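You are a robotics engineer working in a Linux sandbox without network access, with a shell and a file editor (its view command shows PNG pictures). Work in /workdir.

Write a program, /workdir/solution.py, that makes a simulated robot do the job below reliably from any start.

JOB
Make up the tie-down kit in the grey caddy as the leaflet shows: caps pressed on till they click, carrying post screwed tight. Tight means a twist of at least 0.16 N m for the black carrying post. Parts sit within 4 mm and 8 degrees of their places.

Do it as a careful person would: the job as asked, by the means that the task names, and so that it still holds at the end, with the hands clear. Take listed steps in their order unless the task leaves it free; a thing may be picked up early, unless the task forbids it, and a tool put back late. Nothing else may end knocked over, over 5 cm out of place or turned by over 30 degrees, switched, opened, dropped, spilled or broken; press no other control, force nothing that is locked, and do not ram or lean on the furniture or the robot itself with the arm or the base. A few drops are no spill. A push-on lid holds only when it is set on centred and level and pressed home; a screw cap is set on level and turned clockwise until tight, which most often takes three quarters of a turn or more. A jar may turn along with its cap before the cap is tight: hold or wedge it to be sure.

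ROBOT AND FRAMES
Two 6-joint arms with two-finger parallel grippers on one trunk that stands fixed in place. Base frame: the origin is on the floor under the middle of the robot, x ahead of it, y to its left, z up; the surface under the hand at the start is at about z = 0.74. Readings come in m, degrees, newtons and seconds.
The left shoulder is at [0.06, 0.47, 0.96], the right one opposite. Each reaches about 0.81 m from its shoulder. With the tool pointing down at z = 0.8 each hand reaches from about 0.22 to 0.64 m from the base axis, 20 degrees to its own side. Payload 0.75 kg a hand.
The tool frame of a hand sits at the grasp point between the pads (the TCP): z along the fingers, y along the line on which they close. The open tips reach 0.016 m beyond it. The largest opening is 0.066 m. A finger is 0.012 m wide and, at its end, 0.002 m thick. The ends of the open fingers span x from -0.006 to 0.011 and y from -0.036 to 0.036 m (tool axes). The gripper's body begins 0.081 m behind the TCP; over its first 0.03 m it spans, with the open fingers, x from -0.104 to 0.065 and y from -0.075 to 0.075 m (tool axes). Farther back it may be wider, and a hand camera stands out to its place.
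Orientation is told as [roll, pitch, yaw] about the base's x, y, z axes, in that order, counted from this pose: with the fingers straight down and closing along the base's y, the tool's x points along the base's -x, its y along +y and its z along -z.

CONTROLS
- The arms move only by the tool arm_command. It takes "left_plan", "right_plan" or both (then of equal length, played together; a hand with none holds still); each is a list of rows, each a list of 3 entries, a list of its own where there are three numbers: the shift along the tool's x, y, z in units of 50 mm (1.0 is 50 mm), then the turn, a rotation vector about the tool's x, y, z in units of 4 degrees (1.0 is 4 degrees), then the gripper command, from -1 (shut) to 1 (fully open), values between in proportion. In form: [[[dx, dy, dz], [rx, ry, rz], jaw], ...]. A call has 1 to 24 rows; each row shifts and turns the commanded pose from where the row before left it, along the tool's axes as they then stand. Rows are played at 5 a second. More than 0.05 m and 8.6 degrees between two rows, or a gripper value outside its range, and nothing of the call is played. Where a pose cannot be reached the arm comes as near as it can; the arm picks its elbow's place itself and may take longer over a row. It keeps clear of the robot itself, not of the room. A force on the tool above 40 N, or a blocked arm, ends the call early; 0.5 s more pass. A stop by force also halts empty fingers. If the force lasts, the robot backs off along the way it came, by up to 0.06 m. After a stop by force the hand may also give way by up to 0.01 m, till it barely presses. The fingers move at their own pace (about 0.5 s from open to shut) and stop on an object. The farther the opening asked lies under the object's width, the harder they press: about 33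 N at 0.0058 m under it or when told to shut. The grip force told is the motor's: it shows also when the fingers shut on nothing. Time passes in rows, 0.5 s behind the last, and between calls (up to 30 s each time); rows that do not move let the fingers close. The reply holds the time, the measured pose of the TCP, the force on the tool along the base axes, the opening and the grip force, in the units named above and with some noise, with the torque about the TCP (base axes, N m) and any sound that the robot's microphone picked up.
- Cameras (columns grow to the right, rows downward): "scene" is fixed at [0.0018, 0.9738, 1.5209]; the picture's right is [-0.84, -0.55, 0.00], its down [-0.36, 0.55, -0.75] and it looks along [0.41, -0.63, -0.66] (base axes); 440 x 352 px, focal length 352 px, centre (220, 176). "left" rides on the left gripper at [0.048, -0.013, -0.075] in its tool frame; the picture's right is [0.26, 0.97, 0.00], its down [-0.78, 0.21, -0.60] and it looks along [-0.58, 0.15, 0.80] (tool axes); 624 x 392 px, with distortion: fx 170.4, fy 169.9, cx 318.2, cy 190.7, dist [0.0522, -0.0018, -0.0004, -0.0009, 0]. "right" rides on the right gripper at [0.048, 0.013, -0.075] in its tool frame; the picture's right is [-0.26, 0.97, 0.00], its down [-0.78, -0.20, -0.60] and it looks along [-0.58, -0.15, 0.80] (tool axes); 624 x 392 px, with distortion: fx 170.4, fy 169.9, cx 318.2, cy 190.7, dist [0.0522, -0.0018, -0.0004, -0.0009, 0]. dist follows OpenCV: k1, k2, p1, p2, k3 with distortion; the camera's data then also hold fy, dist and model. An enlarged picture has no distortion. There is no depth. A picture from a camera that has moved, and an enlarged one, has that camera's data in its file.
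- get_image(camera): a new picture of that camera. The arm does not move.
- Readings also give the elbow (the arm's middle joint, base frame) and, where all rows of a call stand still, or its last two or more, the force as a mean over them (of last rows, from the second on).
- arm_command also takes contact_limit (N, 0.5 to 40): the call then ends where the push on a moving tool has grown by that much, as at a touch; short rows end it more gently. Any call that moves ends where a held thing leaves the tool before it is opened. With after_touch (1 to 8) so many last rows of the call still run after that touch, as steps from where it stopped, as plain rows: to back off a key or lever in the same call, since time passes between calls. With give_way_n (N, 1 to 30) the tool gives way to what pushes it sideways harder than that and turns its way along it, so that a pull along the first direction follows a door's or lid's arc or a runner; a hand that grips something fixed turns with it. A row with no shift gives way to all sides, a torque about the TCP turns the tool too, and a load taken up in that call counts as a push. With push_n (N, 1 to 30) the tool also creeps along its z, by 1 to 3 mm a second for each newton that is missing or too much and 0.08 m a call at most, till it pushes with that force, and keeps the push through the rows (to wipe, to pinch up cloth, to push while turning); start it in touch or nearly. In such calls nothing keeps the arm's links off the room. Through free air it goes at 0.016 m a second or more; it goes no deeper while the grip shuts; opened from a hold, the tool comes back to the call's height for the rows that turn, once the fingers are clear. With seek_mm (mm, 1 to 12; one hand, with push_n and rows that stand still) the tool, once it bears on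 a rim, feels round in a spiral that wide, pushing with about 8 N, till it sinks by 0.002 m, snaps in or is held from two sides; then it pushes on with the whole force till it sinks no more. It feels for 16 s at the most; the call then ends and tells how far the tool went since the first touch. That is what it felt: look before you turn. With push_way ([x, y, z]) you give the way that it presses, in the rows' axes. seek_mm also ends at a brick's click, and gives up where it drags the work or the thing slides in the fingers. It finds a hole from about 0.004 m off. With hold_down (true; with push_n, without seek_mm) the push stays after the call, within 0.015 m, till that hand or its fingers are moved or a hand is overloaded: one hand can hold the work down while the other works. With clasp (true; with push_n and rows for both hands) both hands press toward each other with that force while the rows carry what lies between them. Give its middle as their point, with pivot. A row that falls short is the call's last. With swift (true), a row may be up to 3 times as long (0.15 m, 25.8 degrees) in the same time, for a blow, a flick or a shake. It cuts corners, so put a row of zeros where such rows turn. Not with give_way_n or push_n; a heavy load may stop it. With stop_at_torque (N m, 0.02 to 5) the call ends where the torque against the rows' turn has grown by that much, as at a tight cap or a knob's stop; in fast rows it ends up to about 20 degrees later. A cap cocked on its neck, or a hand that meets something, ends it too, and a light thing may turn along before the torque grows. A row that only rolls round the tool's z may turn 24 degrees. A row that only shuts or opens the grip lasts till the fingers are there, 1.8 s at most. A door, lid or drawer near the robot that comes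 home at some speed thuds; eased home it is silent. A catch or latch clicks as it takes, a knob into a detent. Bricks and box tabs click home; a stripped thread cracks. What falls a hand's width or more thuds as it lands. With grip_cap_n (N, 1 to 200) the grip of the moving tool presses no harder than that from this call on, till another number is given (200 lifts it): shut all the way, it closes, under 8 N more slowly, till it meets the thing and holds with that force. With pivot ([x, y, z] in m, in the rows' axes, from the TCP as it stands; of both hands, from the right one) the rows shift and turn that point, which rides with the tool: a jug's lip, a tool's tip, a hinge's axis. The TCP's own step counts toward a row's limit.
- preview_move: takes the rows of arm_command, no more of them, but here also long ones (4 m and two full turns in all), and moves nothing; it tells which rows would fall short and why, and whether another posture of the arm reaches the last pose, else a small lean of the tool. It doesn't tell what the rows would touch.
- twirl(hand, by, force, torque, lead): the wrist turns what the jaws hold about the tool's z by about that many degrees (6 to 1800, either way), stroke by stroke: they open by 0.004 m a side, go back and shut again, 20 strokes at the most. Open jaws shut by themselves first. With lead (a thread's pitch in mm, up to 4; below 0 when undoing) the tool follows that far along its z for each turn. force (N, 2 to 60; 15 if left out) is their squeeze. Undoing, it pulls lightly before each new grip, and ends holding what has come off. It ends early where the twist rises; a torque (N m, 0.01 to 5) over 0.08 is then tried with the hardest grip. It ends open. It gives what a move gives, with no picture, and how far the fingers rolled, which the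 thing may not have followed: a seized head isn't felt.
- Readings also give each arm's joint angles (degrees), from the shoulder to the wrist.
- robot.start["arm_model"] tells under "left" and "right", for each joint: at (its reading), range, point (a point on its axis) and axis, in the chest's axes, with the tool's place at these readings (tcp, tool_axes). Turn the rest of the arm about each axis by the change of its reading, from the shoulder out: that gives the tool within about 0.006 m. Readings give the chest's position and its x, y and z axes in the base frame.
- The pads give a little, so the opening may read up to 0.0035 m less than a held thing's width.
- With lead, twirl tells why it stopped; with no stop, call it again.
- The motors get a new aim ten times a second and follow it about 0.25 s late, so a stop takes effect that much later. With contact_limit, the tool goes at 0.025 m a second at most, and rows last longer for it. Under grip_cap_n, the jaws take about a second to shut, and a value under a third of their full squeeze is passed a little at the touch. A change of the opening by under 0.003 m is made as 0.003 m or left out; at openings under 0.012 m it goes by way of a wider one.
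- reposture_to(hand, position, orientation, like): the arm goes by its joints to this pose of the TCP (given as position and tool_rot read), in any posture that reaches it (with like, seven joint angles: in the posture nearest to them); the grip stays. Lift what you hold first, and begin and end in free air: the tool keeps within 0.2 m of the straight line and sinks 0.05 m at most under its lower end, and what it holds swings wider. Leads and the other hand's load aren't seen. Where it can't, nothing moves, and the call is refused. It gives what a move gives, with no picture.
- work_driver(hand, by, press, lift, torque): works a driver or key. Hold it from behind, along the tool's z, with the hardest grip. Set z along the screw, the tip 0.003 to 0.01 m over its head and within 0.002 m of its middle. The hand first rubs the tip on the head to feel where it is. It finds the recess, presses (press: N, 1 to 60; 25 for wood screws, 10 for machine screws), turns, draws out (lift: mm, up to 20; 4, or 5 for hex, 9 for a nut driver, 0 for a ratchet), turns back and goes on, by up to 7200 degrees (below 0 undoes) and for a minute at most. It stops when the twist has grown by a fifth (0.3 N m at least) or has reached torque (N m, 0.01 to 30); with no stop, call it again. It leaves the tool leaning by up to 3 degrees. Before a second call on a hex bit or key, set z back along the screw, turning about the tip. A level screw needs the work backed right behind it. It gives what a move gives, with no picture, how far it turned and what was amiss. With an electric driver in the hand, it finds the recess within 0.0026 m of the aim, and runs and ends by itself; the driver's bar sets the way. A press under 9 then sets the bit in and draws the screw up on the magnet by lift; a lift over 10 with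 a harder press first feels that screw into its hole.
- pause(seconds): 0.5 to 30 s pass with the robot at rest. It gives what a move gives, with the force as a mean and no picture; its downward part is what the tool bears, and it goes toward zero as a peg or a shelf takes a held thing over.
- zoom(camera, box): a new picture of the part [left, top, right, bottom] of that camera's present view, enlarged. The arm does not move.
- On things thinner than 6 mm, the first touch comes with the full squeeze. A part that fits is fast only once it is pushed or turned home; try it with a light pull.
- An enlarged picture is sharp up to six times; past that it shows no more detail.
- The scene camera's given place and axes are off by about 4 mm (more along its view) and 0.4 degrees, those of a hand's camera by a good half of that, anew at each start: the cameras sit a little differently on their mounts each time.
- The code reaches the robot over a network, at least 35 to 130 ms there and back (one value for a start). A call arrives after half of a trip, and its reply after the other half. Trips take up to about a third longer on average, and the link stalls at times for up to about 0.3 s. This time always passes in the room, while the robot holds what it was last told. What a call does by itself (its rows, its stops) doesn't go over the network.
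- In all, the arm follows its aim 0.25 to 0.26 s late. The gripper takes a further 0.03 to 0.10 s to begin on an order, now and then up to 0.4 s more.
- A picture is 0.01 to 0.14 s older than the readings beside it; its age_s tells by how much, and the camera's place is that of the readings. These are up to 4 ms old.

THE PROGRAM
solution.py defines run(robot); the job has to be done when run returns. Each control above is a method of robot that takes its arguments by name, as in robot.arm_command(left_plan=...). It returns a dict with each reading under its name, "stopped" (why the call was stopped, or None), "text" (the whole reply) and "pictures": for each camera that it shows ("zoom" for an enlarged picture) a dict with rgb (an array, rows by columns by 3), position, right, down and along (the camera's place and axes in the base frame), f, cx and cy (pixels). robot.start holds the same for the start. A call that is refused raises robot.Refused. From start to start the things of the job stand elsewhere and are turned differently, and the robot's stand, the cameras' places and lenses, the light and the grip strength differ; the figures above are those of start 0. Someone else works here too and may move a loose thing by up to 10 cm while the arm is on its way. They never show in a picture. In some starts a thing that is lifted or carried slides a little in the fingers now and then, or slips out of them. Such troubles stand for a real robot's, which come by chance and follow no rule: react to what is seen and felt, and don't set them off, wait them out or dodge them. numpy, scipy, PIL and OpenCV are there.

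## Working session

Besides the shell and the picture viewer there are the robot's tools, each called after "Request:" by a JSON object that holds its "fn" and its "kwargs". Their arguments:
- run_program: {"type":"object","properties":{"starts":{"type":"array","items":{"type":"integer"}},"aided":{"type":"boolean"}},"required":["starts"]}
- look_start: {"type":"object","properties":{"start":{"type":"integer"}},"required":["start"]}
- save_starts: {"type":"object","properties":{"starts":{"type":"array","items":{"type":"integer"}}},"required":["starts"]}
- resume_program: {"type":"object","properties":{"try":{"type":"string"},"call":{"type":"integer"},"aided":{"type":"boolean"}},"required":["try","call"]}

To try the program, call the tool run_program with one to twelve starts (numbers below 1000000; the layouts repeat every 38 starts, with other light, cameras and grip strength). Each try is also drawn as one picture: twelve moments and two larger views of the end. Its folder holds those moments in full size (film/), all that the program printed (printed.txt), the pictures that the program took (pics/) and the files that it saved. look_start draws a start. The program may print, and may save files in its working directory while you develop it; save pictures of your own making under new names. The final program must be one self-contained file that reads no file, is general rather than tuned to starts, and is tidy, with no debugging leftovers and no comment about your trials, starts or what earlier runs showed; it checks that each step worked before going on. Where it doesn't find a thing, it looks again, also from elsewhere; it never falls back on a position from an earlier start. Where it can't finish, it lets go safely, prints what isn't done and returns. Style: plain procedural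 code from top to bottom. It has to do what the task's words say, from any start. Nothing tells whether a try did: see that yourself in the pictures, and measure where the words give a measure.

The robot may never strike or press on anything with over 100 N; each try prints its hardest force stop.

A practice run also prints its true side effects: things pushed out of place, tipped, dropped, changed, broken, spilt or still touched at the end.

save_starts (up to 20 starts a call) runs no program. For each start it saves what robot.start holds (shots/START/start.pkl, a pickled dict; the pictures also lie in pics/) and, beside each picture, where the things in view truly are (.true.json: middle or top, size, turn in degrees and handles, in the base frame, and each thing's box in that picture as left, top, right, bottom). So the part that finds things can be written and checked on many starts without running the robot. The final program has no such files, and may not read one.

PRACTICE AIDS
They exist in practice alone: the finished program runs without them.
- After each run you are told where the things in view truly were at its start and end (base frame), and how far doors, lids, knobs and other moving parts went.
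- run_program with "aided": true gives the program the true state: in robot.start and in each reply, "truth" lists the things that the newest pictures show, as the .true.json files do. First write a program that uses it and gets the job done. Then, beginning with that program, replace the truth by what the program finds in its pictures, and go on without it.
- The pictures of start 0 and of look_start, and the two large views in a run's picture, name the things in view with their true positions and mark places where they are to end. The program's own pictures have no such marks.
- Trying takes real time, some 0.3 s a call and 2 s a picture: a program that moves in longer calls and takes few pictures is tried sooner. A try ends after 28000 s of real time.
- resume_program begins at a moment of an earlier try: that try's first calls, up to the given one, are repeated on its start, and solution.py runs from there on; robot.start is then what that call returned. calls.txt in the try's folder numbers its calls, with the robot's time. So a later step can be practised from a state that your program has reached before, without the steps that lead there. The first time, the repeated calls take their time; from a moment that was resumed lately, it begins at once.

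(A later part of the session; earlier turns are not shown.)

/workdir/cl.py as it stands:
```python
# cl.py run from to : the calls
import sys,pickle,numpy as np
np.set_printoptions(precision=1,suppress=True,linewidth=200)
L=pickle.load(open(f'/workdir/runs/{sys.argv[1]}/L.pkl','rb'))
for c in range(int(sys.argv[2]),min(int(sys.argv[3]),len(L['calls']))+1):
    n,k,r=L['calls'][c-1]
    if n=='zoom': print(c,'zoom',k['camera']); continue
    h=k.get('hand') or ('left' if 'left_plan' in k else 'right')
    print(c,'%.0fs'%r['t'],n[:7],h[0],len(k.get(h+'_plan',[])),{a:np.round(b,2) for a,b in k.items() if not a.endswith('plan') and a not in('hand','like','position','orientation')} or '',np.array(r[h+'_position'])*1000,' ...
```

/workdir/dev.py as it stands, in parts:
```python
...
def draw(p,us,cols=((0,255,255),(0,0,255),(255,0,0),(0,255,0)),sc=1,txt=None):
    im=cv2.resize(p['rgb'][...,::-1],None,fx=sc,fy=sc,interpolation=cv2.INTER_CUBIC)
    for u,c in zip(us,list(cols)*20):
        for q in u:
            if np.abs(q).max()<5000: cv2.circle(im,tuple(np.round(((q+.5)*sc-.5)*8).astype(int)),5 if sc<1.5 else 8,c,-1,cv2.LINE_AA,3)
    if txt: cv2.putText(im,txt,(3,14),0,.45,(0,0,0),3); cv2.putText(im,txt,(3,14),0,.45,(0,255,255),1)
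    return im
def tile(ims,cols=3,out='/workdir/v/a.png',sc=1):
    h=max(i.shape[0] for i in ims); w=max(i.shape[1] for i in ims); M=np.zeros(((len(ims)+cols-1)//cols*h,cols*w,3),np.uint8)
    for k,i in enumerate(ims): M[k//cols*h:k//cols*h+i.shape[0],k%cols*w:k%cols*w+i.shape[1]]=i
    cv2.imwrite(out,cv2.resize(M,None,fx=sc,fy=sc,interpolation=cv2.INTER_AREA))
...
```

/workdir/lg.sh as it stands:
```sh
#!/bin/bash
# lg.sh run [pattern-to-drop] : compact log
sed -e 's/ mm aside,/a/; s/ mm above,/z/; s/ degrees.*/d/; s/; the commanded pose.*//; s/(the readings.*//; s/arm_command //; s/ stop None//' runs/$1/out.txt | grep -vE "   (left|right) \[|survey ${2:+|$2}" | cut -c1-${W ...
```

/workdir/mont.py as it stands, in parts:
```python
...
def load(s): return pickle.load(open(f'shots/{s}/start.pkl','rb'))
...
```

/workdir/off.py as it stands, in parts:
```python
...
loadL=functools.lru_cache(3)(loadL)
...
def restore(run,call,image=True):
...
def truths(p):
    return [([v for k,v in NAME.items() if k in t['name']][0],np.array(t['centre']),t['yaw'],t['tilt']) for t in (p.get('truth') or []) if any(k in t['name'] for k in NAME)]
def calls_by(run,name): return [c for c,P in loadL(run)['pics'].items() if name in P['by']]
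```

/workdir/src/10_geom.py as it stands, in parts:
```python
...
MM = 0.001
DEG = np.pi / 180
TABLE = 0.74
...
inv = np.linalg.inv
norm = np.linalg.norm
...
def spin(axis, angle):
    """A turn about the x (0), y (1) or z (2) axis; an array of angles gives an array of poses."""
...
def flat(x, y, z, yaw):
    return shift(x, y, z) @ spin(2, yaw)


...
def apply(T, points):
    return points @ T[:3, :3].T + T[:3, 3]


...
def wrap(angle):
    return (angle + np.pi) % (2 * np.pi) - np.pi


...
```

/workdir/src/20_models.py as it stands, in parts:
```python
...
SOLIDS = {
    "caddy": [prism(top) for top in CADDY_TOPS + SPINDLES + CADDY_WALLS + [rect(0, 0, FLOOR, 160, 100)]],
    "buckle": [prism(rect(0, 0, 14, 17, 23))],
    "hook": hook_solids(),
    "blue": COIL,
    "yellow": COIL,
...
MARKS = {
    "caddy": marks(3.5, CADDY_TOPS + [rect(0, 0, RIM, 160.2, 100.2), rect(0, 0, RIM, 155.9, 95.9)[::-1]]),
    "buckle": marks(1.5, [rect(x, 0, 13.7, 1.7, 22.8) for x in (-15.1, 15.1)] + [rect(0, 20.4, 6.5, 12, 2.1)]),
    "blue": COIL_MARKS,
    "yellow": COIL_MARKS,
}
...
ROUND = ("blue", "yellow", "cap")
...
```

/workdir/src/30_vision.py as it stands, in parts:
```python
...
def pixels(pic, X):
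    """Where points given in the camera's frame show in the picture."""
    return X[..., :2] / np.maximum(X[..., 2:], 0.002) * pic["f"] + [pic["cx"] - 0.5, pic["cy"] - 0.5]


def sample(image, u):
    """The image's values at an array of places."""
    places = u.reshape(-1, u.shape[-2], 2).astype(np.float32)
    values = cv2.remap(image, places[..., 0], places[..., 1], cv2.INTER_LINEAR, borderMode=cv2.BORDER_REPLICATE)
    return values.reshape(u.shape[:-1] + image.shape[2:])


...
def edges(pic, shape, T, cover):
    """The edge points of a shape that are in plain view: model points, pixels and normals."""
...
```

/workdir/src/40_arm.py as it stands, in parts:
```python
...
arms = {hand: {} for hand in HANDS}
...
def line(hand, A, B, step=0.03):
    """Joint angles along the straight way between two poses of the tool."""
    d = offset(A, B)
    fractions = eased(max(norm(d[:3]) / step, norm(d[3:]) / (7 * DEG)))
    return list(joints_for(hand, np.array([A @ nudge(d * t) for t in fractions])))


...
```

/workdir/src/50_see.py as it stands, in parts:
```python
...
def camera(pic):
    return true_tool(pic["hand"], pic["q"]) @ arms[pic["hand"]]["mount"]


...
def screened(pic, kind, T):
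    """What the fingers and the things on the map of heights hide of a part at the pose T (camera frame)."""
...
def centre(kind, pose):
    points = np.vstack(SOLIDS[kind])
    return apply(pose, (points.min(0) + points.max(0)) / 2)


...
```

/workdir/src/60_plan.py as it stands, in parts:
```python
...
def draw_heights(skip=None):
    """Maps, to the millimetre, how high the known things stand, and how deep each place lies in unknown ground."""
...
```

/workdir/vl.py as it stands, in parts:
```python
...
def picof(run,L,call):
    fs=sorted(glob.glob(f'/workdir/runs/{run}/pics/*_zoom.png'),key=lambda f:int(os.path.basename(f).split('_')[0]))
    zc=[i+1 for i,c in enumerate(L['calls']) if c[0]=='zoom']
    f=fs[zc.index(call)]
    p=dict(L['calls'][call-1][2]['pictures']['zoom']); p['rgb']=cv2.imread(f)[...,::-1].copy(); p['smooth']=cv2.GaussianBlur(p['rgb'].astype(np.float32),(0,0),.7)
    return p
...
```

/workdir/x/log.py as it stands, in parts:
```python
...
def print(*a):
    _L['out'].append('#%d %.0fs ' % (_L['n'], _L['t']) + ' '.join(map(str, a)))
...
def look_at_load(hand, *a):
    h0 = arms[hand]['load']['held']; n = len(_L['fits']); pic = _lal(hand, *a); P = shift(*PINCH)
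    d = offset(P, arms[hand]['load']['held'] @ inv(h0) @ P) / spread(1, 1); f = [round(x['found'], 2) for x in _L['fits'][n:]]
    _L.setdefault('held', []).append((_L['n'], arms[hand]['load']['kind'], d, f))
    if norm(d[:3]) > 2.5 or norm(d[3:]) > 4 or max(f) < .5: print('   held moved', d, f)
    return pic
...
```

```bash
cd /workdir && ./lg.sh 018_start29 | head -40; echo; ./lg.sh 018_start12 | tail -14;  echo; ./lg.sh 018_start0 'held moved' | head -30
```

```text
#69 74s   plan buckle [344.4 337.8 747. ] cost 1.1 left w34 tilt 10
#73 100s   plan buckle [344.6 337.3 747. ] cost 1.1 left w34 tilt 10
#89 120s buckle: 1.2a 21.3z 0.7d
#99 129s buckle: 5.7a 21.0z 0.8d
#110 138s buckle: 3.7a 21.0z 1.0d
#111 139s the buckle didn't go onto its seat
#130 162s buckle: 2.1a 20.7z 0.8d
#141 173s buckle: 6.2a 21.5z 0.9d
#151 182s buckle: 5.7a 21.3z 1.2d
#152 183s the buckle didn't go onto its seat
#168 206s   plan buckle [324. 212. 747.] cost 0.8 left w34 tilt 10
#171 210s   plan buckle [322.1 212.8 747. ] cost 0.8 left w34 tilt 10
#179 222s    held moved [-0.7  0.3  1.8 -0.1 -4.8 -1.2] [0.54, 0.54, 0.56, 0.54, 0.63, 0.6, 0.51, 0.5]
#188 230s buckle: 3.3a 18.3z 1.6d
#199 241s buckle: 5.7a 18.7z 2.5d
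#216 254s buckle: 3.6a 19.5z 0.2d
#217 256s the buckle didn't go onto its seat
#225 268s the buckle can't be brought to its seat as it is held
#241 294s   plan buckle [324. 212. 747.] cost 0.8 left w34 tilt 10
#244 298s   plan buckle [322.2 213.5 747. ] cost 0.8 left w34 tilt 10
#261 318s buckle: 6.8a 20.8z 1.4d
#270 326s buckle: 2.4a 20.9z 0.9d
#281 335s buckle: 4.9a 20.8z 0.9d
#282 337s the buckle didn't go onto its seat
#303 362s buckle: 2.3a 21.0z 0.5d
#313 371s buckle: 6.4a 21.0z 1.2d
#322 379s buckle: 1.9a 20.7z 1.3d
#323 381s the buckle didn't go onto its seat

#209 327s buckle: 1.5a 2.6z 3.2d
#213 331s    let go: found 0.80 1.5a -0.7z 1.5d
#213 331s   plan buckle [ 385.4 -208.3  747. ] cost 100.0 left w34 tilt 1
#213 331s no way to take the buckle to its place
#222 346s   plan buckle [723.   -1.9 747. ] cost 100.0 left w34 tilt 1
#222 346s no way to take the buckle to its place
#231 364s   plan buckle [724.4 -15.8 747. ] cost 100.0 left w34 tilt 1
#231 364s no way to take the buckle to its place
#240 381s   plan buckle [726.2 -17.  747. ] cost 100.0 left w34 tilt 1
#240 381s no way to take the buckle to its place
#249 398s   plan buckle [723.9 -17.3 747. ] cost 100.0 left w34 tilt 1
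#249 398s no way to take the buckle to its place
#258 416s   plan buckle [728.8 -22.5 747. ] cost 100.0 left w34 tilt 1
#258 416s no way to take the buckle to its place

#69 75s   plan buckle [307.3 320.7 747. ] cost 0.1 left w34 tilt 1
#73 106s   plan buckle [305.8 319.1 747. ] cost 0.2 left w34 tilt 1
#77 115s   plan buckle [305.3 319.3 747. ] cost 0.2 left w34 tilt 1
#92 134s buckle: 1.2a 1.7z 3.5d
#96 139s    let go: found 0.71 0.8a -1.3z 0.7d
#96 139s   plan buckle [ 392.6 -285.9  747. ] cost 3.0 right w34 tilt 1 stop [244.  20.]
#101 154s   plan buckle [ 391.8 -286.1  747. ] cost 3.1 right w34 tilt 10 stop [244.  20.]
#114 176s   plan buckle [244.  20. 747.] cost 0.2 left w34 tilt 1
#119 190s   plan buckle [244.   18.1 747. ] cost 0.2 left w34 tilt 1
#129 207s    ! {'stopped in row 4 (left hand)': 'the held thing left the tool
#130 207s the left arm was stopped in row 4 (left hand): the held thing left the tool
#139 219s   plan buckle [ 465.6 -270.8  747. ] cost 3.0 right w34 tilt 10 stop [244.  20.]
#144 237s   plan buckle [ 463.4 -270.1  747. ] cost 3.0 right w34 tilt 10 stop [244.  20.]
#160 262s   plan buckle [244.  20. 747.] cost 0.2 left w34 tilt 1
#165 276s   plan buckle [243.8  18.8 747. ] cost 0.2 left w34 tilt 1
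#184 300s buckle: 1.1a 14.1z 2.0d
#196 311s buckle: 1.0a 13.7z 1.8d
#207 320s buckle: 1.3a 13.4z 0.4d
#208 321s the buckle didn't go onto its seat
#223 345s   plan buckle [280. 276. 747.] cost 0.1 left w34 tilt 1
#226 350s   plan buckle [276.3 275.9 747. ] cost 0.1 left w34 tilt 1
#246 374s buckle: 1.3a 13.6z 2.5d
#258 385s buckle: 0.7a 12.0z 4.7d
#269 395s buckle: 3.7a 13.7z 1.5d
#270 396s the buckle didn't go onto its seat
#291 423s buckle: 5.1a 12.7z 1.0d
#303 434s buckle: 5.3a 13.3z 1.1d
#314 444s buckle: 4.8a 13.0z 1.2d
#315 446s the buckle didn't go onto its seat
#330 470s   plan buckle [280. 276. 747.] cost 0.1 left w34 tilt 1
```

```bash
cd /workdir && grep survey runs/018_start29/out.txt | cut -c1-60; python3 vl.py 018_start29 73 89 && cp v/a.png v/b.png && python3 vl.py 018_start0 165 184 128 133 && python3 -c "
import cv2,numpy as np
cv2.imwrite('v/a.png',cv2.resize(np.vstack([cv2.imread('v/b.png'),cv2.imread('v/a.png')]),None,fx=.85,fy=.85,interpolation=cv2.INTER_AREA))"
```

```text
#69 74s survey [526.9 268.5  90.7] blue(441,533|0.67) blue(4
```

View /workdir/v/a.png

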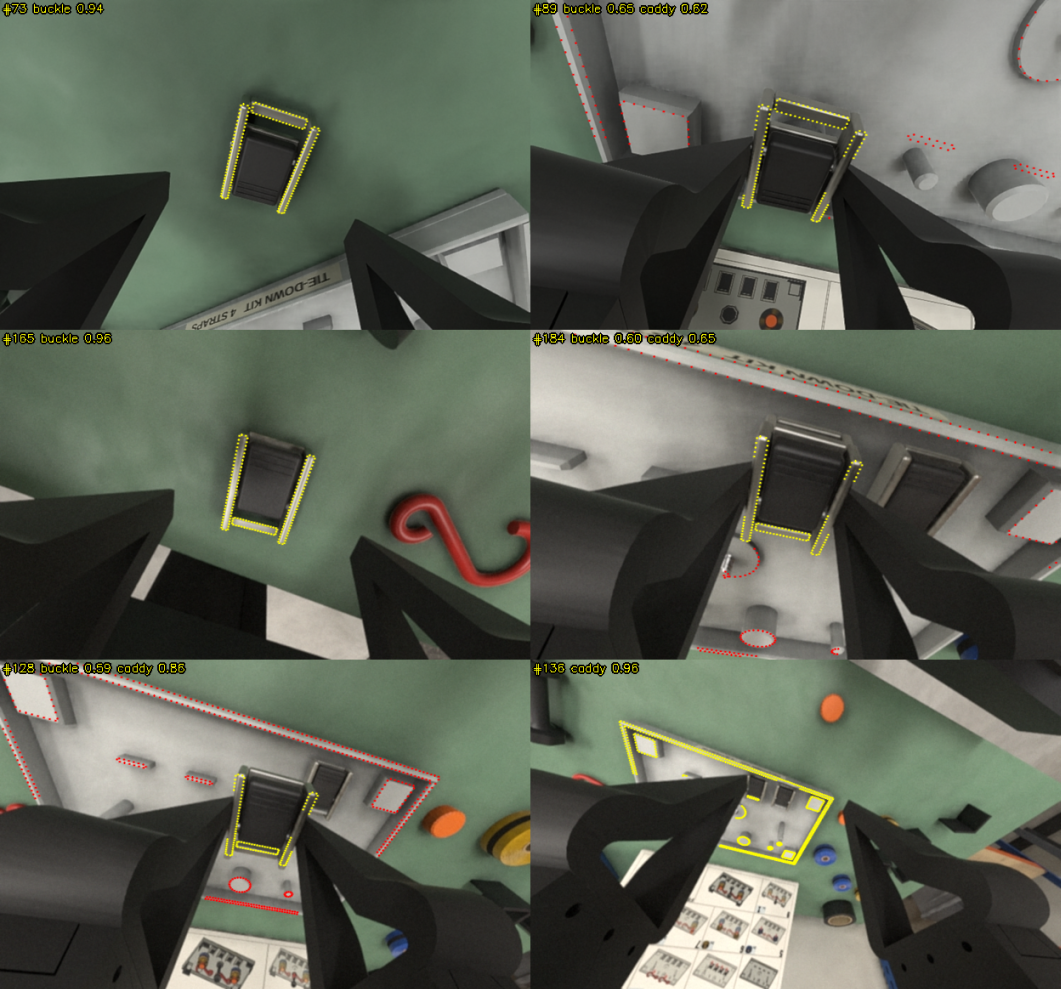

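```bash
cd /workdir && cat > drops.py <<'E'
import sys,pickle,glob,numpy as np,re
for f in sorted(sum([glob.glob(f'/workdir/runs/{a}*/L.pkl') for a in sys.argv[1:]],[])):
    L=pickle.load(open(f,'rb')); t0={}; n=0; out=[]
    for c,(name,k,r) in enumerate(L['calls'],1):
        if name=='zoom': continue
        h=k.get('hand') or ('left' if 'left_plan' in k else 'right')
        held=r[h+'_gripper_force']>15 and r[h+'_finger_gap']>.002
        if held and h not in t0: t0[h]=(r['t'],np.array(r[h+'_position']),c); n+=1
        if h in t0 and not held:
            if h+'_plan' in k and k[h+'_plan'][-1][2]<-.99:
                P=[p for cc,p in L['pics'].items() if cc<c and (p.get('part') or p['load'])][-1]
                out.append('#%d %s %.0fs %s'%(c,(P['load'] or P['part'])['kind'],r['t']-t0[h][0],((np.array(r[h+'_position'])-t0[h][1])*1000).round().astype(int)))
            del t0[h]
    print(f.split('/')[-2],n,'grips;','; '.join(out))
E
python3 drops.py 018 013 012; ./lg.sh 018_start21 'held moved|plan ' | head -24; echo;  ./lg.sh 018_start25 'held moved|plan ' | head -12; grep survey runs/018_start{21,25}/out.txt | cut -c1-70
```

```text
012_start0 1 grips; 
#73 101s the caddy isn't where it was
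#127 189s buckle: 4.1a 6.9z 4.6d
#137 198s buckle: 5.0a 7.3z 1.9d
#147 207s buckle: 1.1a 6.7z 0.3d
#148 209s the buckle didn't go onto its seat
#184 256s buckle: 1.7a 12.9z 0.8d
#195 266s buckle: 3.8a 15.1z 1.6d
#205 274s buckle: 4.2a 15.5z 4.1d
#206 276s the buckle didn't go onto its seat
#226 301s buckle: 0.3a 0.2z 0.9d
#230 306s    let go: found 0.90 0.8a -0.7z 1.1d
#271 371s buckle: 3.9a 12.2z 1.6d
#282 382s buckle: 5.3a 11.7z 3.9d
#293 393s buckle: 4.0a 12.8z 1.8d
#294 394s the buckle didn't go onto its seat
#314 419s buckle: 4.0a 11.7z 2.0d
#324 428s buckle: 3.3a 12.6z 1.4d
#334 438s buckle: 4.3a 12.4z 1.5d
#335 439s the buckle didn't go onto its seat
#372 487s buckle: 4.2a 11.7z 1.8d
#382 496s buckle: 3.9a 11.7z 1.5d
#393 506s buckle: 2.7a 12.1z 0.9d
#394 508s the buckle didn't go onto its seat
#415 535s buckle: 4.0a 11.4z 3.1d

#82 121s    ! {'stopped in row 4 (left hand)': 'the held thing left the tool
#83 122s the left arm was stopped in row 4 (left hand): the held thing left the tool
#115 166s buckle: 4.4a 13.7z 3.7d
#126 176s buckle: 4.7a 13.7z 4.2d
#137 187s buckle: 4.2a 14.0z 4.1d
#138 188s the buckle didn't go onto its seat
#211 308s buckle: 2.5a 12.3z 1.2d
#222 318s buckle: 3.4a 13.3z 1.2d
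#233 328s buckle: 5.5a 13.0z 1.3d
#234 330s the buckle didn't go onto its seat
#256 357s buckle: 4.4a 13.2z 1.1d
#268 369s buckle: 5.1a 13.5z 1.0d
runs/018_start21/out.txt:#69 75s survey [543.9  97.4 -79.7] blue(489,3
runs/018_start25/out.txt:#69 82s survey [499.5  33.2 -91.6] blue(335,3Traceback (most recent call last):
  File "/workdir/drops.py", line 11, in <module>
    P=[p for cc,p in L['pics'].items() if cc<c and (p.get('part') or p['load'])][-1]
                     ~^^^^^^^^
KeyError: 'pics'
```

```bash
cd /workdir && ./lg.sh 018_start15 'plan .*cost [0-3]\.' | cut -c1-100 | awk '{printf "%s | ", $0} END {print ""}' | sed 's/   */ /g; s/let go: found/lg/g'; grep survey runs/018_start12/out.txt
```

```text
#96 138s buckle: 1.6a 0.9z 1.1d | #100 142s lg 0.71 1.9a -1.8z 1.0d | #125 183s buckle: 1.4a 2.5z 3.1d | #129 188s lg 0.71 1.0a -1.3z 0.6d | #152 227s buckle: 0.7a 4.6z 1.4d | #161 236s buckle: 0.6a 3.3z 1.5d | #165 240s lg 0.86 1.7a -1.1z 0.8d | #165 240s plan buckle [605.9 -41.1 747. ] cost 14.6 right w38 tilt 35 stop [372. 116.] | #171 259s plan buckle [604.1 -43.7 747. ] cost 14.3 right w38 tilt 35 stop [372. 116.] | #179 273s held moved [-0.9 -0.5 -0.1 -0.1 1.2 -0.3] [0.18, 0.13, 0.23, 0.2, 0.21, 0.17, 0.19, 0. | #199 305s held moved [ 0.6 0.5 2.7 0.1 1.1 -0.4] [0.51, 0.62, 0.41, 0.57, 0.42, 0.6, 0.39, 0. | #202 307s held moved [ 4. -0.3 -2.4 -0.2 -1.1 0.6] [0.46, 0.48, 0.55, 0.64, 0.54, 0.44, 0.56, 0 | #212 316s buckle: 2.2a 12.0z 4.4d | #223 326s buckle: 1.6a 13.1z 2.7d | #234 335s buckle: 2.0a 13.0z 0.7d | #235 337s the buckle didn't go onto its seat | #246 352s held moved [-1.2 0.1 3.2 -0.4 10.4 -1.4] [0.28, 0.64, 0.58, 0.57, 0.47, 0.71, 0.53, 0 | #253 358s held moved [-0.5 -0.1 -2.3 0.1 -5.8 -0.1] [0.62, 0.52, 0.6, 0.43, 0.4, 0.45, 0.54, 0.4 | #253 358s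 buckle: 1.1a 3.7z 6.3d | #257 363s lg 0.73 1.7a -1.1z 0.5d | #276 393s hook: 0.4a 2.4z 1.6d | #280 398s lg 0.85 0.9a 0.9z 1.7d | #320 468s the caddy isn't where it was | #342 498s hook: 1.8a 4.3z 1.2d | #346 502s lg 0.92 1.3a 0.6z 0.4d | #369 535s hook: 0.9a 1.8z 0.6d | #373 539s lg 0.79 0.9a 0.9z 1.4d | #373 539s plan hook [511.6 -83. 744. ] cost 4.8 right w44 tilt 20 stop [400. 84.] | #379 557s plan hook [510.4 -80.2 744. ] cost 4.7 right w44 tilt 20 stop [400. 84.] | #415 607s hook: 0.8a 1.8z 0.3d | #419 612s lg 0.75 1.4a 1.0z 1.4d | #440 642s blue: 0.9a 0.0z 0.6d | #444 646s lg 0.96 0.9a 0.2z 0.3d | #457 668s held moved [ 1.9 -0.7 0.4 -0.7 -6.6 0.2] [0.45, 0.72, 0.41, 0.73, 0.51, 0.44, 0.71, 0 | #473 684s held moved [ 1. 0.2 0.3 0.4 8.9 -0.2] [0.66, 0.64, 0.63, 0.19, 0.66, 0.66, 0.11, 0 | #473 684s blue: 3.8a 42.7z 8.1d | #486 696s held moved [ 0.7 0. -0.1 0.1 5.6 -0. ] [0.53, 0.53, 0.5, 0.46, 0.52, 0.52, 0.22, 0. | #486 696s the caddy isn't where it was | #510 725s held moved [-2. 0. -2.7 0.5 4.4 -0.4] [0.14, 0.17, 0.23, 0.03, 0.23, 0.23, 0.13, 0 | #510 725s blue: 1.2a 51.6z 3.8d | #514 728s held moved [ 1.4 0.3 -1.3 -0.4 3. 0.4] [0.27, 0.37, 0.25, 0.31, 0.12, 0.01, 0.19, 0 | #517 730s held moved [ 0.4 0.1 0.5 -0.2 1.1 0.2] [0.31, 0.37, 0.27, 0.34, 0.16, 0.01, 0.16, 0 | #526 740s held moved [ 0.4 -0. 0.8 0.1 1.2 -0.1] [0.38, 0.39, 0.28, 0.38, 0.17, 0.0, 0.17, 0. | #526 740s blue: 5.1a 44.1z 1.2d | #530 743s held moved [ 4.3 -0.4 -4.7 -0.1 3.8 -0.2] [0.39, 0.71, 0.74, 0.5, 0.01, 0.01, 0.27, 0. | #541 753s blue: 5.5a 58.2z 1.0d | #542 754s the blue didn't go onto its seat | #574 806s held moved [ 2.5 -0.5 -0.7 -0.4 -4.7 0. ] [0.65, 0.81, 0.65, 0.8, 0.55, 0.56, 0.82, 0. | #591 824s blue: 2.4a 3.3z 0.2d | #595 829s lg 0.81 0.2a 0.1z 0.5d | #615 854s yellow: 0.3a 1.0z 0.9d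 | #619 859s lg 0.80 0.5a -0.1z 0.8d | #633 886s held moved [ 2. 0. 7.5 0.4 1. -0.1] [0.25, 0.62, 0.1, 0.32, 0.18, 0.28, 0.34, 0. | #641 893s yellow: 0.5a 0.9z 1.4d | #645 898s lg 0.67 0.4a 0.7z 1.3d | #663 918s cap: 0.7a 2.4z 0.4d | #667 923s lg 0.93 0.7a 1.2z 0.6d | #672 932s ! {'heard': 'snap'} | #676 935s lg 0.80 0.7a 0.5z 0.6d | #694 956s cap: 0.9a 2.0z 0.4d | #698 961s lg 0.84 1.4a 1.7z 0.3d | #702 968s ! {'heard': 'snap'} | #706 971s lg 0.78 0.7a 0.5z 0.5d | #722 999s held moved [-1.4 1.1 4.8 -0.8 0.4 -0.2] [0.8] | #727 1003s held moved [-0.6 -0.4 2. 4.1 -0.5 1.3] [0.89] | #727 1003s guard: 1.9a 1.9z 4.3d | #731 1008s lg 0.80 3.5a -0.3z 5.0d | #742 1028s held moved [-0.3 0.1 4.7 0.7 0.3 0.2] [0.87] | #749 1034s guard: 1.0a -0.0z 1.0d | #753 1039s lg 0.88 1.2a -3.9z 2.6d | #768 1066s held moved [-0.9 0.4 2.3 -0.2 0. 0.5] [0.76] | #772 1069s held moved [ 0.7 -0.5 -4.3 -0.4 -2.8 -0.3] [0.71] | #772 1069s guard: 1.7a 5.8z 2.7d | #781 1078s guard: 1.4a 4.2z 1.2d | #785 1082s lg 0.80 1.9a -2.2z 3.7d | #788 1090s plan guard [445.4 843.1 762.5] cost 100.3 left w4 tilt 20 | #788 1090s no way to take the guard to its place | #798 1106s plan guard [712.2 755.1 762.5] cost 16.5 left w6 tilt 49 stop [400. 84.] | #801 1118s the guard isn't where it was | #813 1138s the guard isn't where it was | #822 1152s plan guard [743.9 743.7 762.5] cost 18.6 left w6 tilt 56 stop [452. 44.] | #825 1163s the guard isn't where it was | #837 1182s the guard isn't where it was | #846 1196s plan guard [448.8 840.7 762.5] cost 100.3 left w4 tilt 20 | #846 1196s no way to take the guard to its place | 
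#69 74s survey [505.5 206.9 -89.2] blue(554,507|0.70) blue(733,463|0.67) buckle(321,-301|0.84) buckle(458,-32|0.79) buckle(357,3|0.82) buckle(297,117|0.78) buckle(723,-2|0.52) cap(608,435|0.75) cap(570,609|0.72) guard(332,491|0.76) guard(328,523|0.72) guard(437,530|0.61) guard(299,722|0.66) guard(652,657|0.55) guard(685,672|0.78) hook(543,-281|0.72) hook(641,-57|0.69) hook(638,-179|0.72) hook(412,-321|0.78) post(418,-204|0.70) yellow(457,705|0.63) yellow(498,422|0.65)
```

```bash
cd /workdir && python3 drops.py 018 013; python3 cl.py 018_start21 284 294; python3 vl.py 018_start21 285 293 && cp v/a.png v/b.png && python3 vl.py 018_start25 107 115 && cp v/a.png v/c.png && python3 vl.py 018_start15 466 473 && python3 -c "
import cv2,numpy as np
cv2.imwrite('v/a.png',np.vstack([cv2.imread('v/b.png'),cv2.imread('v/c.png'),cv2.imread('v/a.png')]))"
```

```text
013_start0 4 grips; 
013_start21 4 grips; 
013_start7 4 grips; 
018_start0 7 grips; #129 buckle 10s [141 270  35]
018_start12 6 grips; #110 buckle 4s [ 62 108  62]; #161 buckle 5s [ -2 165  87]
018_start15 21 grips; 
018_start21 7 grips; 
018_start25 6 grips; #82 buckle 6s [132 119  36]
018_start29 3 grips; 
284 384s arm_com l 2  [432.8 152.4 790.6] F [-5.2, 5.2, 0.3] Tz 0.02 gap 32.8 32.3 
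285 385s arm_com l 1  [432.9 152.2 790.7] F [-5.8, 4.4, -0.9] Tz 0.04 gap 32.8 32.7 
286 zoom left
287 386s arm_com l 3  [431.8 151.  784.5] F [6.5, -3.9, -2.5] Tz -0.01 gap 32.8 32.8 
288 389s arm_com l 6 {'contact_limit': np.int64(12)} [432.6 150.5 779.9] F [2.7, -1.8, 4.7] Tz 0.01 gap 32.8 33.0 stopped in row 5 (left hand): the force on the tool changed by as much
289 390s repostu l 0  [432.5 150.4 779.9] F [0.3, -0.1, 7.4] Tz 0.03 gap 32.8 32.9 
290 391s arm_com l 5 {'contact_limit': np.int64(12)} [434.6 148.3 779.9] F [-3.1, 2.7, -0.7] Tz 0.01 gap 32.8 33.1 stopped in row 5 (left hand): the force on the tool changed by as much
291 392s repostu l 0  [434.3 148.1 779.8] F [1.1, -0.4, 9.0] Tz 0.0 gap 32.8 33.0 
292 393s arm_com l 1  [434.4 148.1 779.7] F [1.0, -0.6, 11.1] Tz 0.02 gap 32.8 32.6 
293 zoom left
294 394s arm_com l 3  [436.  147.3 797.8] F [0.4, 0.5, -4.3] Tz -0.04 gap 32.8 32.7 
```

View /workdir/v/a.png

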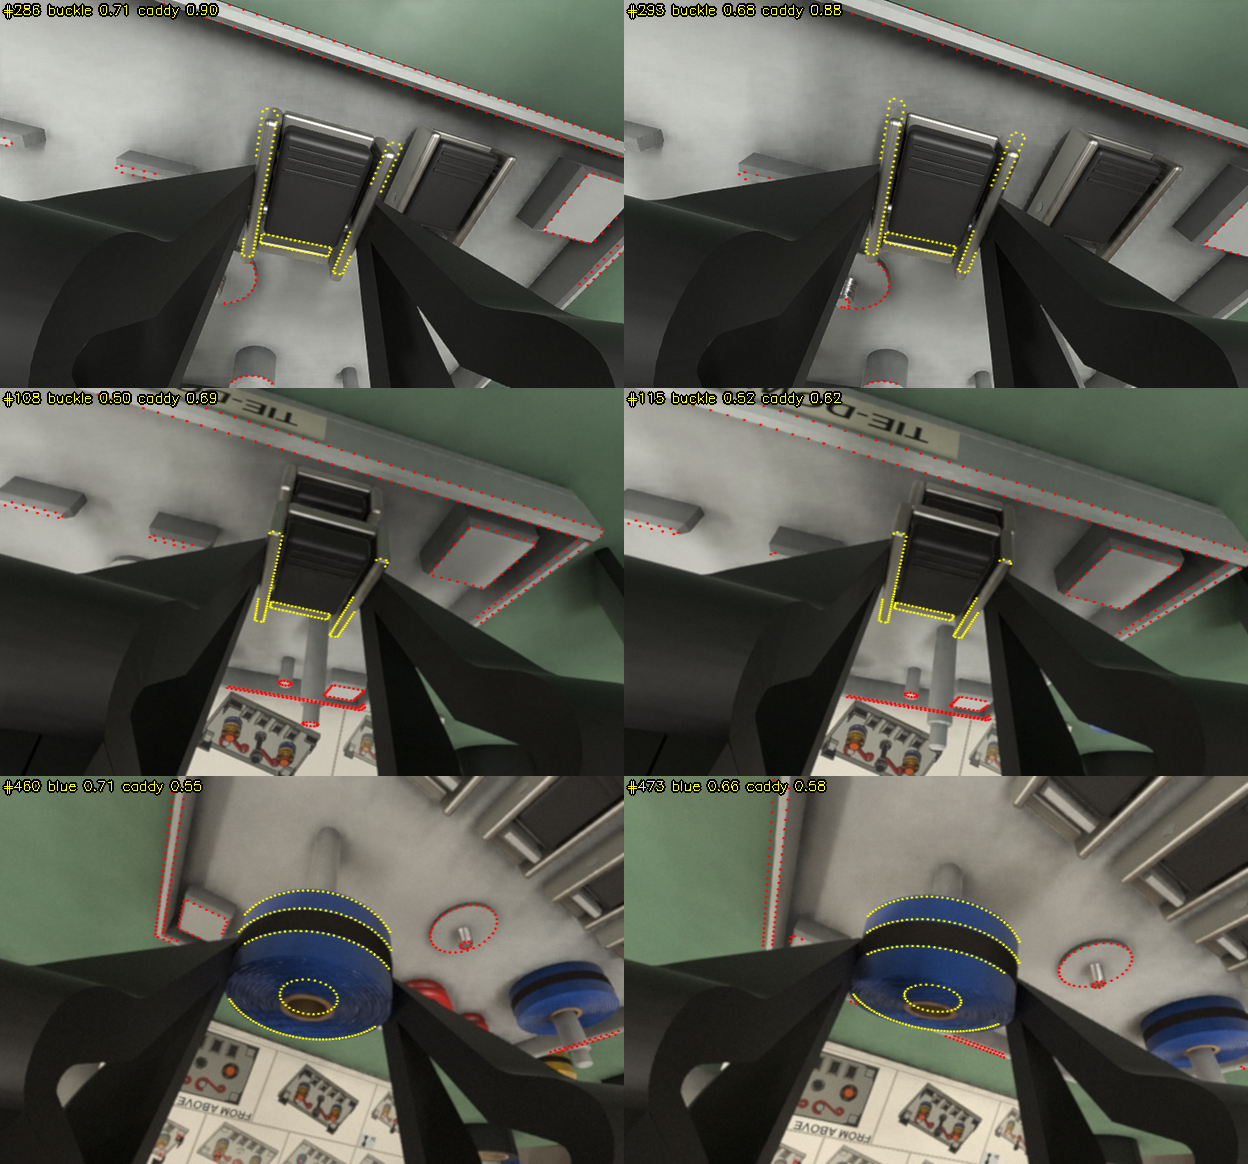

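```bash
cd /workdir && python3 - <<'E'
exec(open('off.py').read())
p=restore('018_start21',286); print([t for t in p['truth'] if 'buckle' in t['name']][-1])
ims=[]
for run,c in (('018_start21',286),('018_start21',120),('018_start25',108),('018_start29',89),('018_start15',90),('018_start15',202),('018_start12',205),('018_start0',88)):
    c=min(calls_by(run,'look_at_load'),key=lambda x:abs(x-c)); p=restore(run,c)
    u=pixels(p,apply(inv(arms[p['hand']]['mount'])@p['load']['held'],np.array([0,0,.007]))).astype(int); u=np.clip(u,[100,110],[524,278])
    im=p['rgb'][u[1]-110:u[1]+110,u[0]-100:u[0]+100,::-1]; im=(255*(im/255.)**.7).astype(np.uint8)
    ims.append(cv2.resize(im,None,fx=1.6,fy=1.6,interpolation=cv2.INTER_CUBIC))
tile(ims,4)
E
```

```text
{'name': 'cam buckle', 'centre': [0.421, 0.207, 0.755], 'size': [0.034, 0.046, 0.014], 'yaw': -85.0, 'tilt': 0, 'foot_top_z': [0.748, 0.762]}
```

View /workdir/v/a.png

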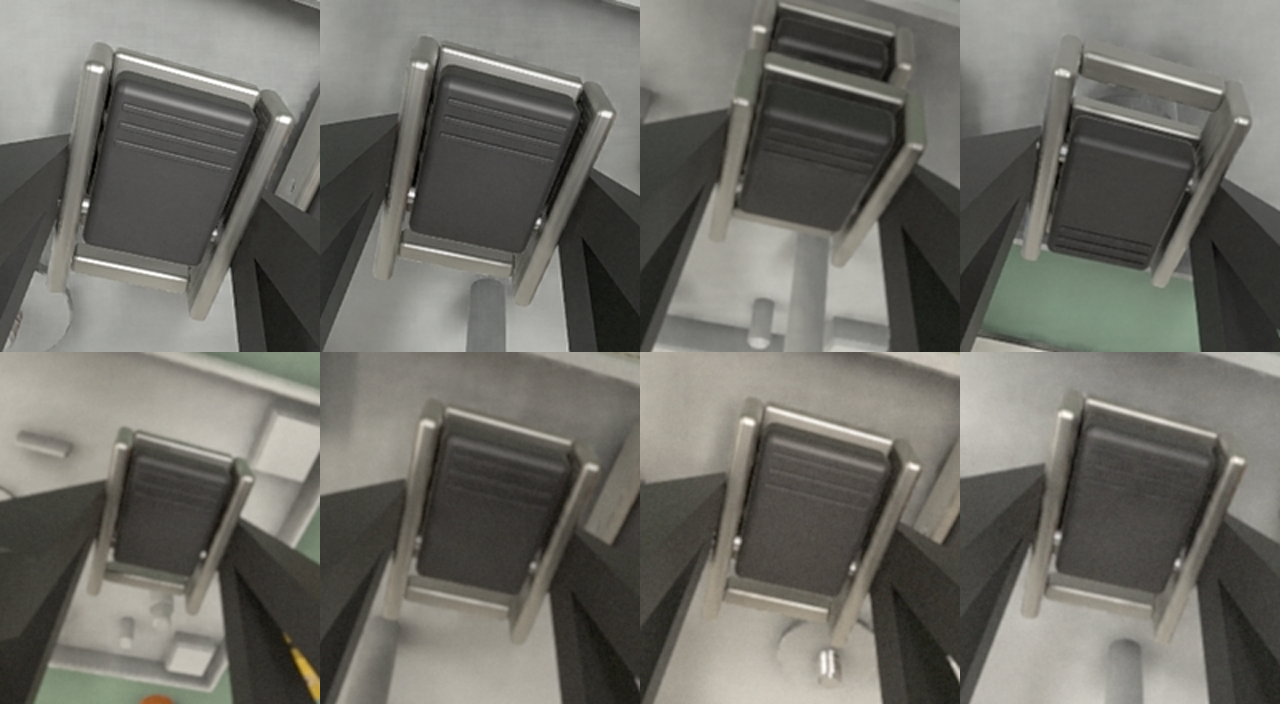

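```bash
cd /workdir && cat > t_b.py <<'E'
exec(open('off.py').read())
ys=np.arange(-27,27.1,.25); zs=np.arange(17,-3,-.25); acc={-1:[],1:[]}
for f in sorted(glob.glob('runs/018*')):
    run=f[5:]; L=loadL(run)
    for c in calls_by(run,'inspect'):
        fs=[x for x in L['fits'] if x['call']==c and x['kind']=='buckle']
        if not fs or fs[-1]['found']<.85: continue
        p=picof(run,L,c); T=fs[-1]['T']; cam=inv(T)[:3,3]
        if abs(cam[0])>abs(cam[1])*.8+.01: continue
        P=np.stack(np.broadcast_arrays(np.arange(-8,9,2.)[None,None],ys[None,:,None],zs[:,None,None]),-1)*MM
        g=np.log(p['smooth'].mean(2)+12).astype(np.float32)
        d=(sample(g,pixels(p,apply(T,P+[0,.0004,0])).reshape(len(zs),-1,2))-sample(g,pixels(p,apply(T,P-[0,.0004,0])).reshape(len(zs),-1,2))).reshape(len(zs),len(ys),-1).mean(2)
        acc[int(np.sign(cam[1]))].append((np.clip(d/.3,-1,1),np.arctan2(cam[1],cam[2])/DEG))
ims=[]
for s in acc:
    print(s,np.round([a[1] for a in acc[s]]))
    m=np.mean([a[0] for a in acc[s]],0); im=np.dstack([1-np.clip(m,0,1),1-np.abs(m),1-np.clip(-m,0,1)])*255
    im=cv2.resize(im.astype(np.uint8),None,fx=5,fy=5,interpolation=cv2.INTER_CUBIC)
    for y in range(-25,26,5): cv2.line(im,(int((y+27)*20+2),0),(int((y+27)*20+2),400),(150,150,150)); cv2.putText(im,str(y),(int((y+27)*20+4),12),0,.4,(0,0,0))
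    for z in range(0,16,5): cv2.line(im,(0,int((17-z)*20+2)),(1100,int((17-z)*20+2)),(150,150,150)); cv2.putText(im,str(z),(2,int((17-z)*20)),0,.4,(0,0,0))
    ims.append(im)
tile(ims,1,sc=.9)
E
python3 t_b.py
```

```text
-1 [-19. -18. -18. -19. -18. -18. -19. -19. -17. -17. -20. -27. -15. -18. -25. -18. -16. -19. -20. -18. -16. -34. -18. -18.]
1 [20. 17.  7. 17. 18. 17. 19. 10. 25. 24.]
```

View /workdir/v/a.png

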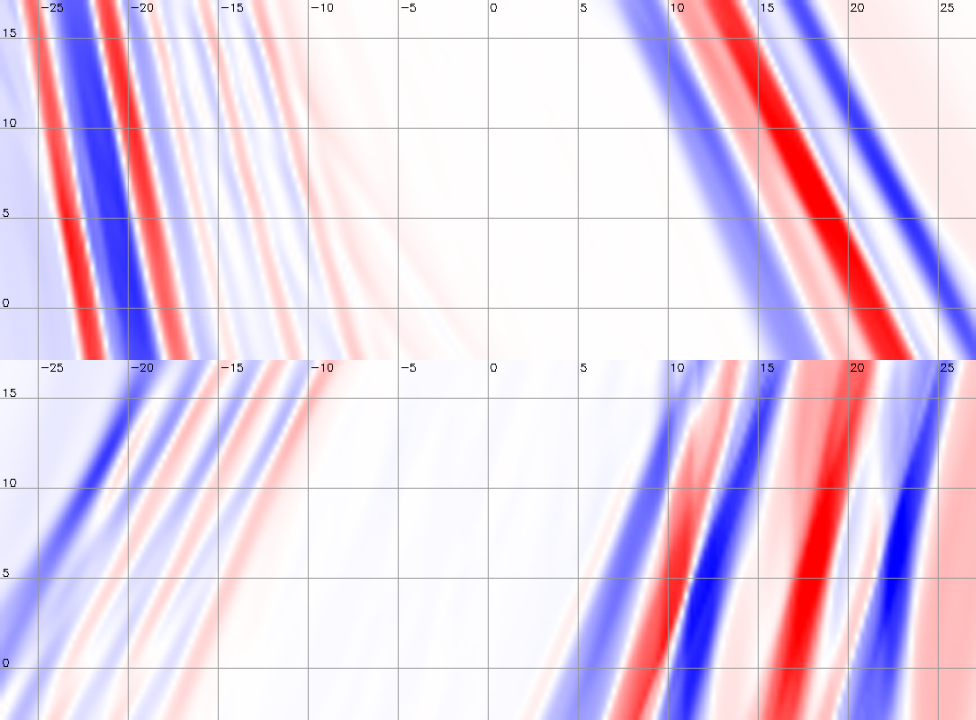

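```bash
cd /workdir && cat > t_h.py <<'E'
exec(open('off.py').read())
def items(runs,kinds):
    D=[]
    for run in runs:
        L=loadL(run)
        for c in calls_by(run,'look_at_load'):
            P=L['pics'][c]; fs=[f for f in L['fits'] if f['call']==c and f['kind']=='caddy' and f['found']>.55]
            if P['load']['kind'] not in kinds or not fs: continue
            p=restore(run,c); tr=truths(p); Tc=fs[-1]['T']; tc=[t for t in tr if t[0]=='caddy']
            if not tc: continue
            C=flat(*tc[0][1][:2],TABLE,tc[0][2]*DEG)
            if (inv(C)@camera(p)@Tc)[0,0]<0: Tc=Tc@spin(2,np.pi)
            W=C@inv(Tc)   # true camera pose
            est=centre(P['load']['kind'],W@inv(P['mount'])@P['load']['held'])
            t=min([t for t in tr if t[0]==P['load']['kind']],key=lambda t:norm(t[1]-est))
            if norm(t[1]-est)>.012: continue
            draw_heights(); k=P['load']['kind']
            D.append((run,c,W,t))
    return D
def bench(D,show=0):
    global look,stay
    E=[]; prev=None; ims=[]
    for run,c,W,t in D:
        p=restore(run,c); h=p['hand']; load=arms[h]['load']; draw_heights()
        load['held']=prev['held'] if prev is not None and np.allclose(prev['taken'],load['taken']) else load['taken']
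        look=lambda *a:p; stay=lambda *a:None; look_at_load(h); prev=load
        tl=W@inv(arms[h]['mount']); X=tl@load['held']; e=(centre(load['kind'],X)-t[1])/MM
        y=tl[:3,1]; x=np.cross(y,[0,0,1]); tilt=np.arccos(min(1,X[2,2]))/DEG
        E.append([e@x,e@y,e[2],tilt-t[3],wrap(np.arctan2(X[1,0],X[0,0])-t[2]*DEG)/DEG*(load['kind'] not in ROUND),np.arccos(-tl[2,2]*.9999)/DEG])
        if show and (abs(E[-1][0])>show or abs(E[-1][3])>5):
            T=inv(arms[h]['mount'])@load['held']; u=np.clip(pixels(p,apply(T,centre(load['kind'],np.eye(4)))).astype(int),[130,130],[494,258])
            im=draw(p,[edges(p,MARKS.get(load['kind']) or SOLIDS[load['kind']],T,screened(p,load['kind'],T))[1]])[u[1]-130:u[1]+130,u[0]-130:u[0]+130].copy()
            cv2.putText(im,f'{run[9:]} {c} '+' '.join('%.0f'%v for v in E[-1]),(3,14),0,.45,(0,255,255),1); ims.append(im)
    E=np.array(E); print(len(E),'median',np.median(E,0)[:5],'rms',np.sqrt((E**2).mean(0))[:5],'|x|>2: %d'%(np.abs(E[:,0])>2).sum())
    if ims: tile(ims[::len(ims)//10+1],5)
    return E
RUNS=[f[5:] for f in sorted(glob.glob('runs/018*'))]
E
cat > t1.py <<'E'
exec(open('t_h.py').read())
D=items(RUNS,['buckle'])[::2]; bench(D)
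def lines(step,items):
    out=[]
    for y,z,way,face in items:
        for x in np.arange(-10,10.1,step): out.append((np.array([x,y,z])*MM,[way,0,0],face))
    return tuple(np.array(out).transpose(1,0,2))
base=MARKS['buckle']
# left of +x is +y
far=[(12.7,12.5,1,[0,-1,0]),(-21,12.5,-1,[0,1,0])]; near=[(-21,4,-1,[0,-1,.3]),(10.3,5.5,1,[0,1,.3])]
for it in (far,far+near):
    MARKS['buckle']=tuple(np.vstack(z) for z in zip(base,lines(1,it))); bench(D,2)
E
python3 t1.py
```

```text
56 median [ 0.21  0.08 -1.07  0.3  -0.06] rms [1.26 0.75 2.29 4.26 0.66] |x|>2: 6
56 median [-0.35  0.   -0.71  0.11 -0.1 ] rms [1.37 0.73 2.13 3.68 0.54] |x|>2: 7
56 median [ 0.24 -0.03 -0.89  0.48 -0.12] rms [1.08 0.78 2.29 4.52 0.66] |x|>2: 4
```

View /workdir/v/a.png

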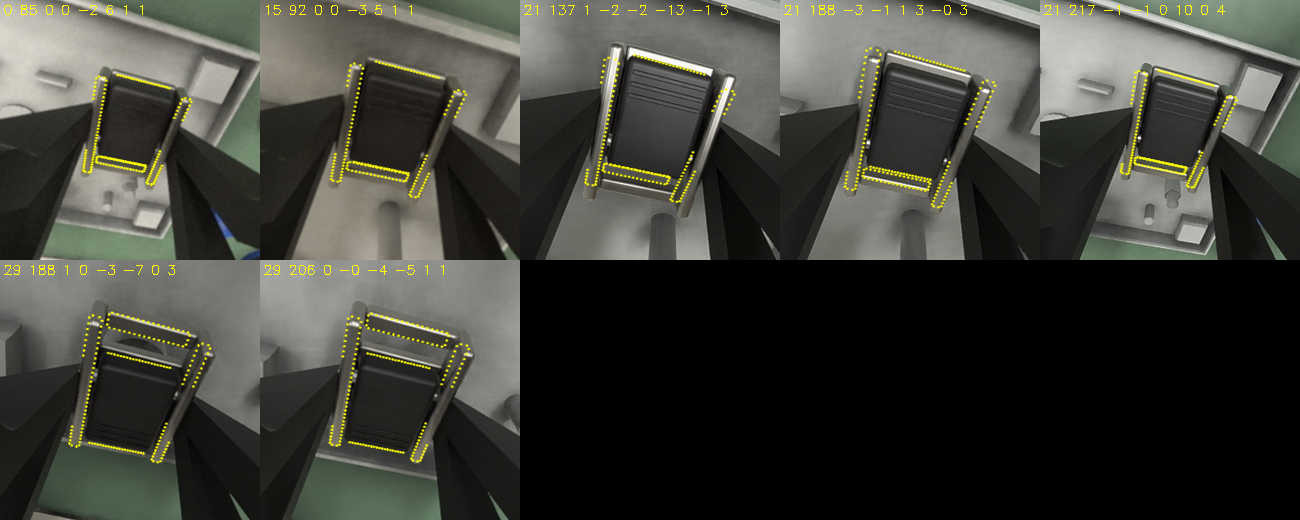

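```bash
cd /workdir && cat > t1.py <<'E'
exec(open('t_h.py').read())
RUNS+=['013_start0','013_start7','013_start21']
for kind in (['buckle'],['hook'],['blue','yellow'],['guard']):
    D=items(RUNS,kind); first=[]; prev=None; n=0
    for d in D:
        tk=loadL(d[0])['pics'][d[1]]['load']['taken']; n=n+1 if prev is not None and np.allclose(prev,tk) else 0; prev=tk
        if n==1: first.append(d)
    pickle.dump((D,first),open(f'v/D_{kind[0]}.pkl','wb'))
    print(kind); E1=bench(first); _l=look_at_load; look_at_load=lambda h:None; E0=bench(first); look_at_load=_l
    if kind[0] in('buckle','blue'):
        for d,a,b in zip(first,E0,E1): print(d[0][9:],d[1],'taken',a[[0,2,3]].round(1),'fit',b[[0,2,3]].round(1),'tilt %.0f'%a[5])
E
python3 t1.py
```

```text
['buckle']
13 median [ 0.74  0.1  -0.65  0.4   0.17] rms [1.69 0.48 1.33 2.36 0.56] |x|>2: 2
13 median [ 1.42 -0.12 -0.04 -0.43 -0.05] rms [1.4  0.37 1.57 0.89 0.57] |x|>2: 2
0 88 taken [ 1.4 -1.3 -0.6] fit [-1.8 -0.6 -0.5] tilt 1
12 88 taken [1.4 0.2 0.8] fit [ 1.2 -1.   0.3] tilt 2
12 138 taken [ 1.6  1.4 -0.6] fit [ 1.5 -1.2 -1.2] tilt 2
15 92 taken [ 1.9 -2.2  0.5] fit [-0.  -2.4  4.7] tilt 1
15 119 taken [ 2.   0.2 -1. ] fit [ 1.  -1.9  1.5] tilt 10
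15 202 taken [ 2.1 -0.  -0.4] fit [ 0.7 -2.1  2.5] tilt 1
21 120 taken [ 0.1 -1.4 -0.6] fit [-3.2 -0.6 -0.3] tilt 5
21 178 taken [ 1.4  1.9 -1.7] fit [ 0.8 -0.7 -1.5] tilt 1
25 204 taken [1.2 3.8 1.9] fit [ 3.4 -0.2  5.6] tilt 3
25 309 taken [ 1.8  1.6 -0.6] fit [ 1.6 -2.1 -0.5] tilt 3
29 84 taken [ 0.3 -0.2 -0.1] fit [-0.8  0.6  0.4] tilt 7
29 182 taken [-0.8 -0.8  0.5] fit [-1.7  0.6  2.1] tilt 5
29 256 taken [-0.3 -0.6  0.2] fit [-0.4 -0.5  1.1] tilt 11
['hook']
4 median [ 0.28 -0.31  0.65 -0.16 -0.01] rms [0.9  0.43 0.9  0.47 0.28] |x|>2: 0
4 median [ 1.03 -0.41  0.75 -0.35  0.07] rms [1.18 0.49 0.8  0.46 0.23] |x|>2: 0
['blue', 'yellow']
5 median [-0.39  0.45  0.58 -0.59  0.  ] rms [1.73 0.81 0.7  2.59 0.  ] |x|>2: 1
5 median [-0.35  0.46  1.77 -0.08  0.  ] rms [1.07 1.09 4.11 0.5  0.  ] |x|>2: 1
15 433 taken [-0.   2.5 -0.1] fit [ 0.3  0.6 -0.5] tilt 1
15 460 taken [-2.3  1.8  1. ] fit [-3.8  0.5 -5.7] tilt 21
15 577 taken [0.2 0.8 0.2] fit [-0.4  1.1  0.3] tilt 6
15 610 taken [-0.4  1.6 -0.3] fit [ 0.2  0.7 -0.6] tilt 1
15 636 taken [-0.4  8.5 -0.1] fit [-0.6  0.4 -0.6] tilt 11
['guard']
8 median [ 1.21 -0.68  0.06 -0.66 -0.34] rms [  1.66   0.92   3.4    1.91 179.59] |x|>2: 2
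8 median [  0.69  -0.72   0.11  -0.19 179.45] rms [  1.64   0.81   3.27   1.09 179.67] |x|>2: 2
```

```bash
cd /workdir && cat > t1.py <<'E'
exec(open('t_h.py').read())
ims=[]
def ov(run,c,which):
    p=restore(run,c); h=p['hand']; load=arms[h]['load']; draw_heights()
    held=load['taken'] if which=='taken' else None
    if held is None:
        global look,stay
        load['held']=load['taken']; look=lambda *a:p; stay=lambda *a:None; look_at_load(h); held=load['held']
    T=inv(arms[h]['mount'])@held; u=np.clip(pixels(p,apply(T,centre(load['kind'],np.eye(4)))).astype(int),[110,110],[514,278])
    im=draw(p,[edges(p,MARKS.get(load['kind']) or SOLIDS[load['kind']],T,screened(p,load['kind'],T))[1][::2]],sc=1.4)
    u=(u*1.4).astype(int); im=im[u[1]-154:u[1]+154,u[0]-154:u[0]+154].copy(); cv2.putText(im,f'{run[9:]} {c} {which}',(3,14),0,.45,(0,255,255),1); ims.append(im)
for w in('taken','fit'):
    for r,c in(('018_start15',460),('018_start15',433),('018_start21',120),('018_start25',204)): ov(r,c,w)
tile(ims,4)
E
python3 t1.py
```

```text
(no output)
```

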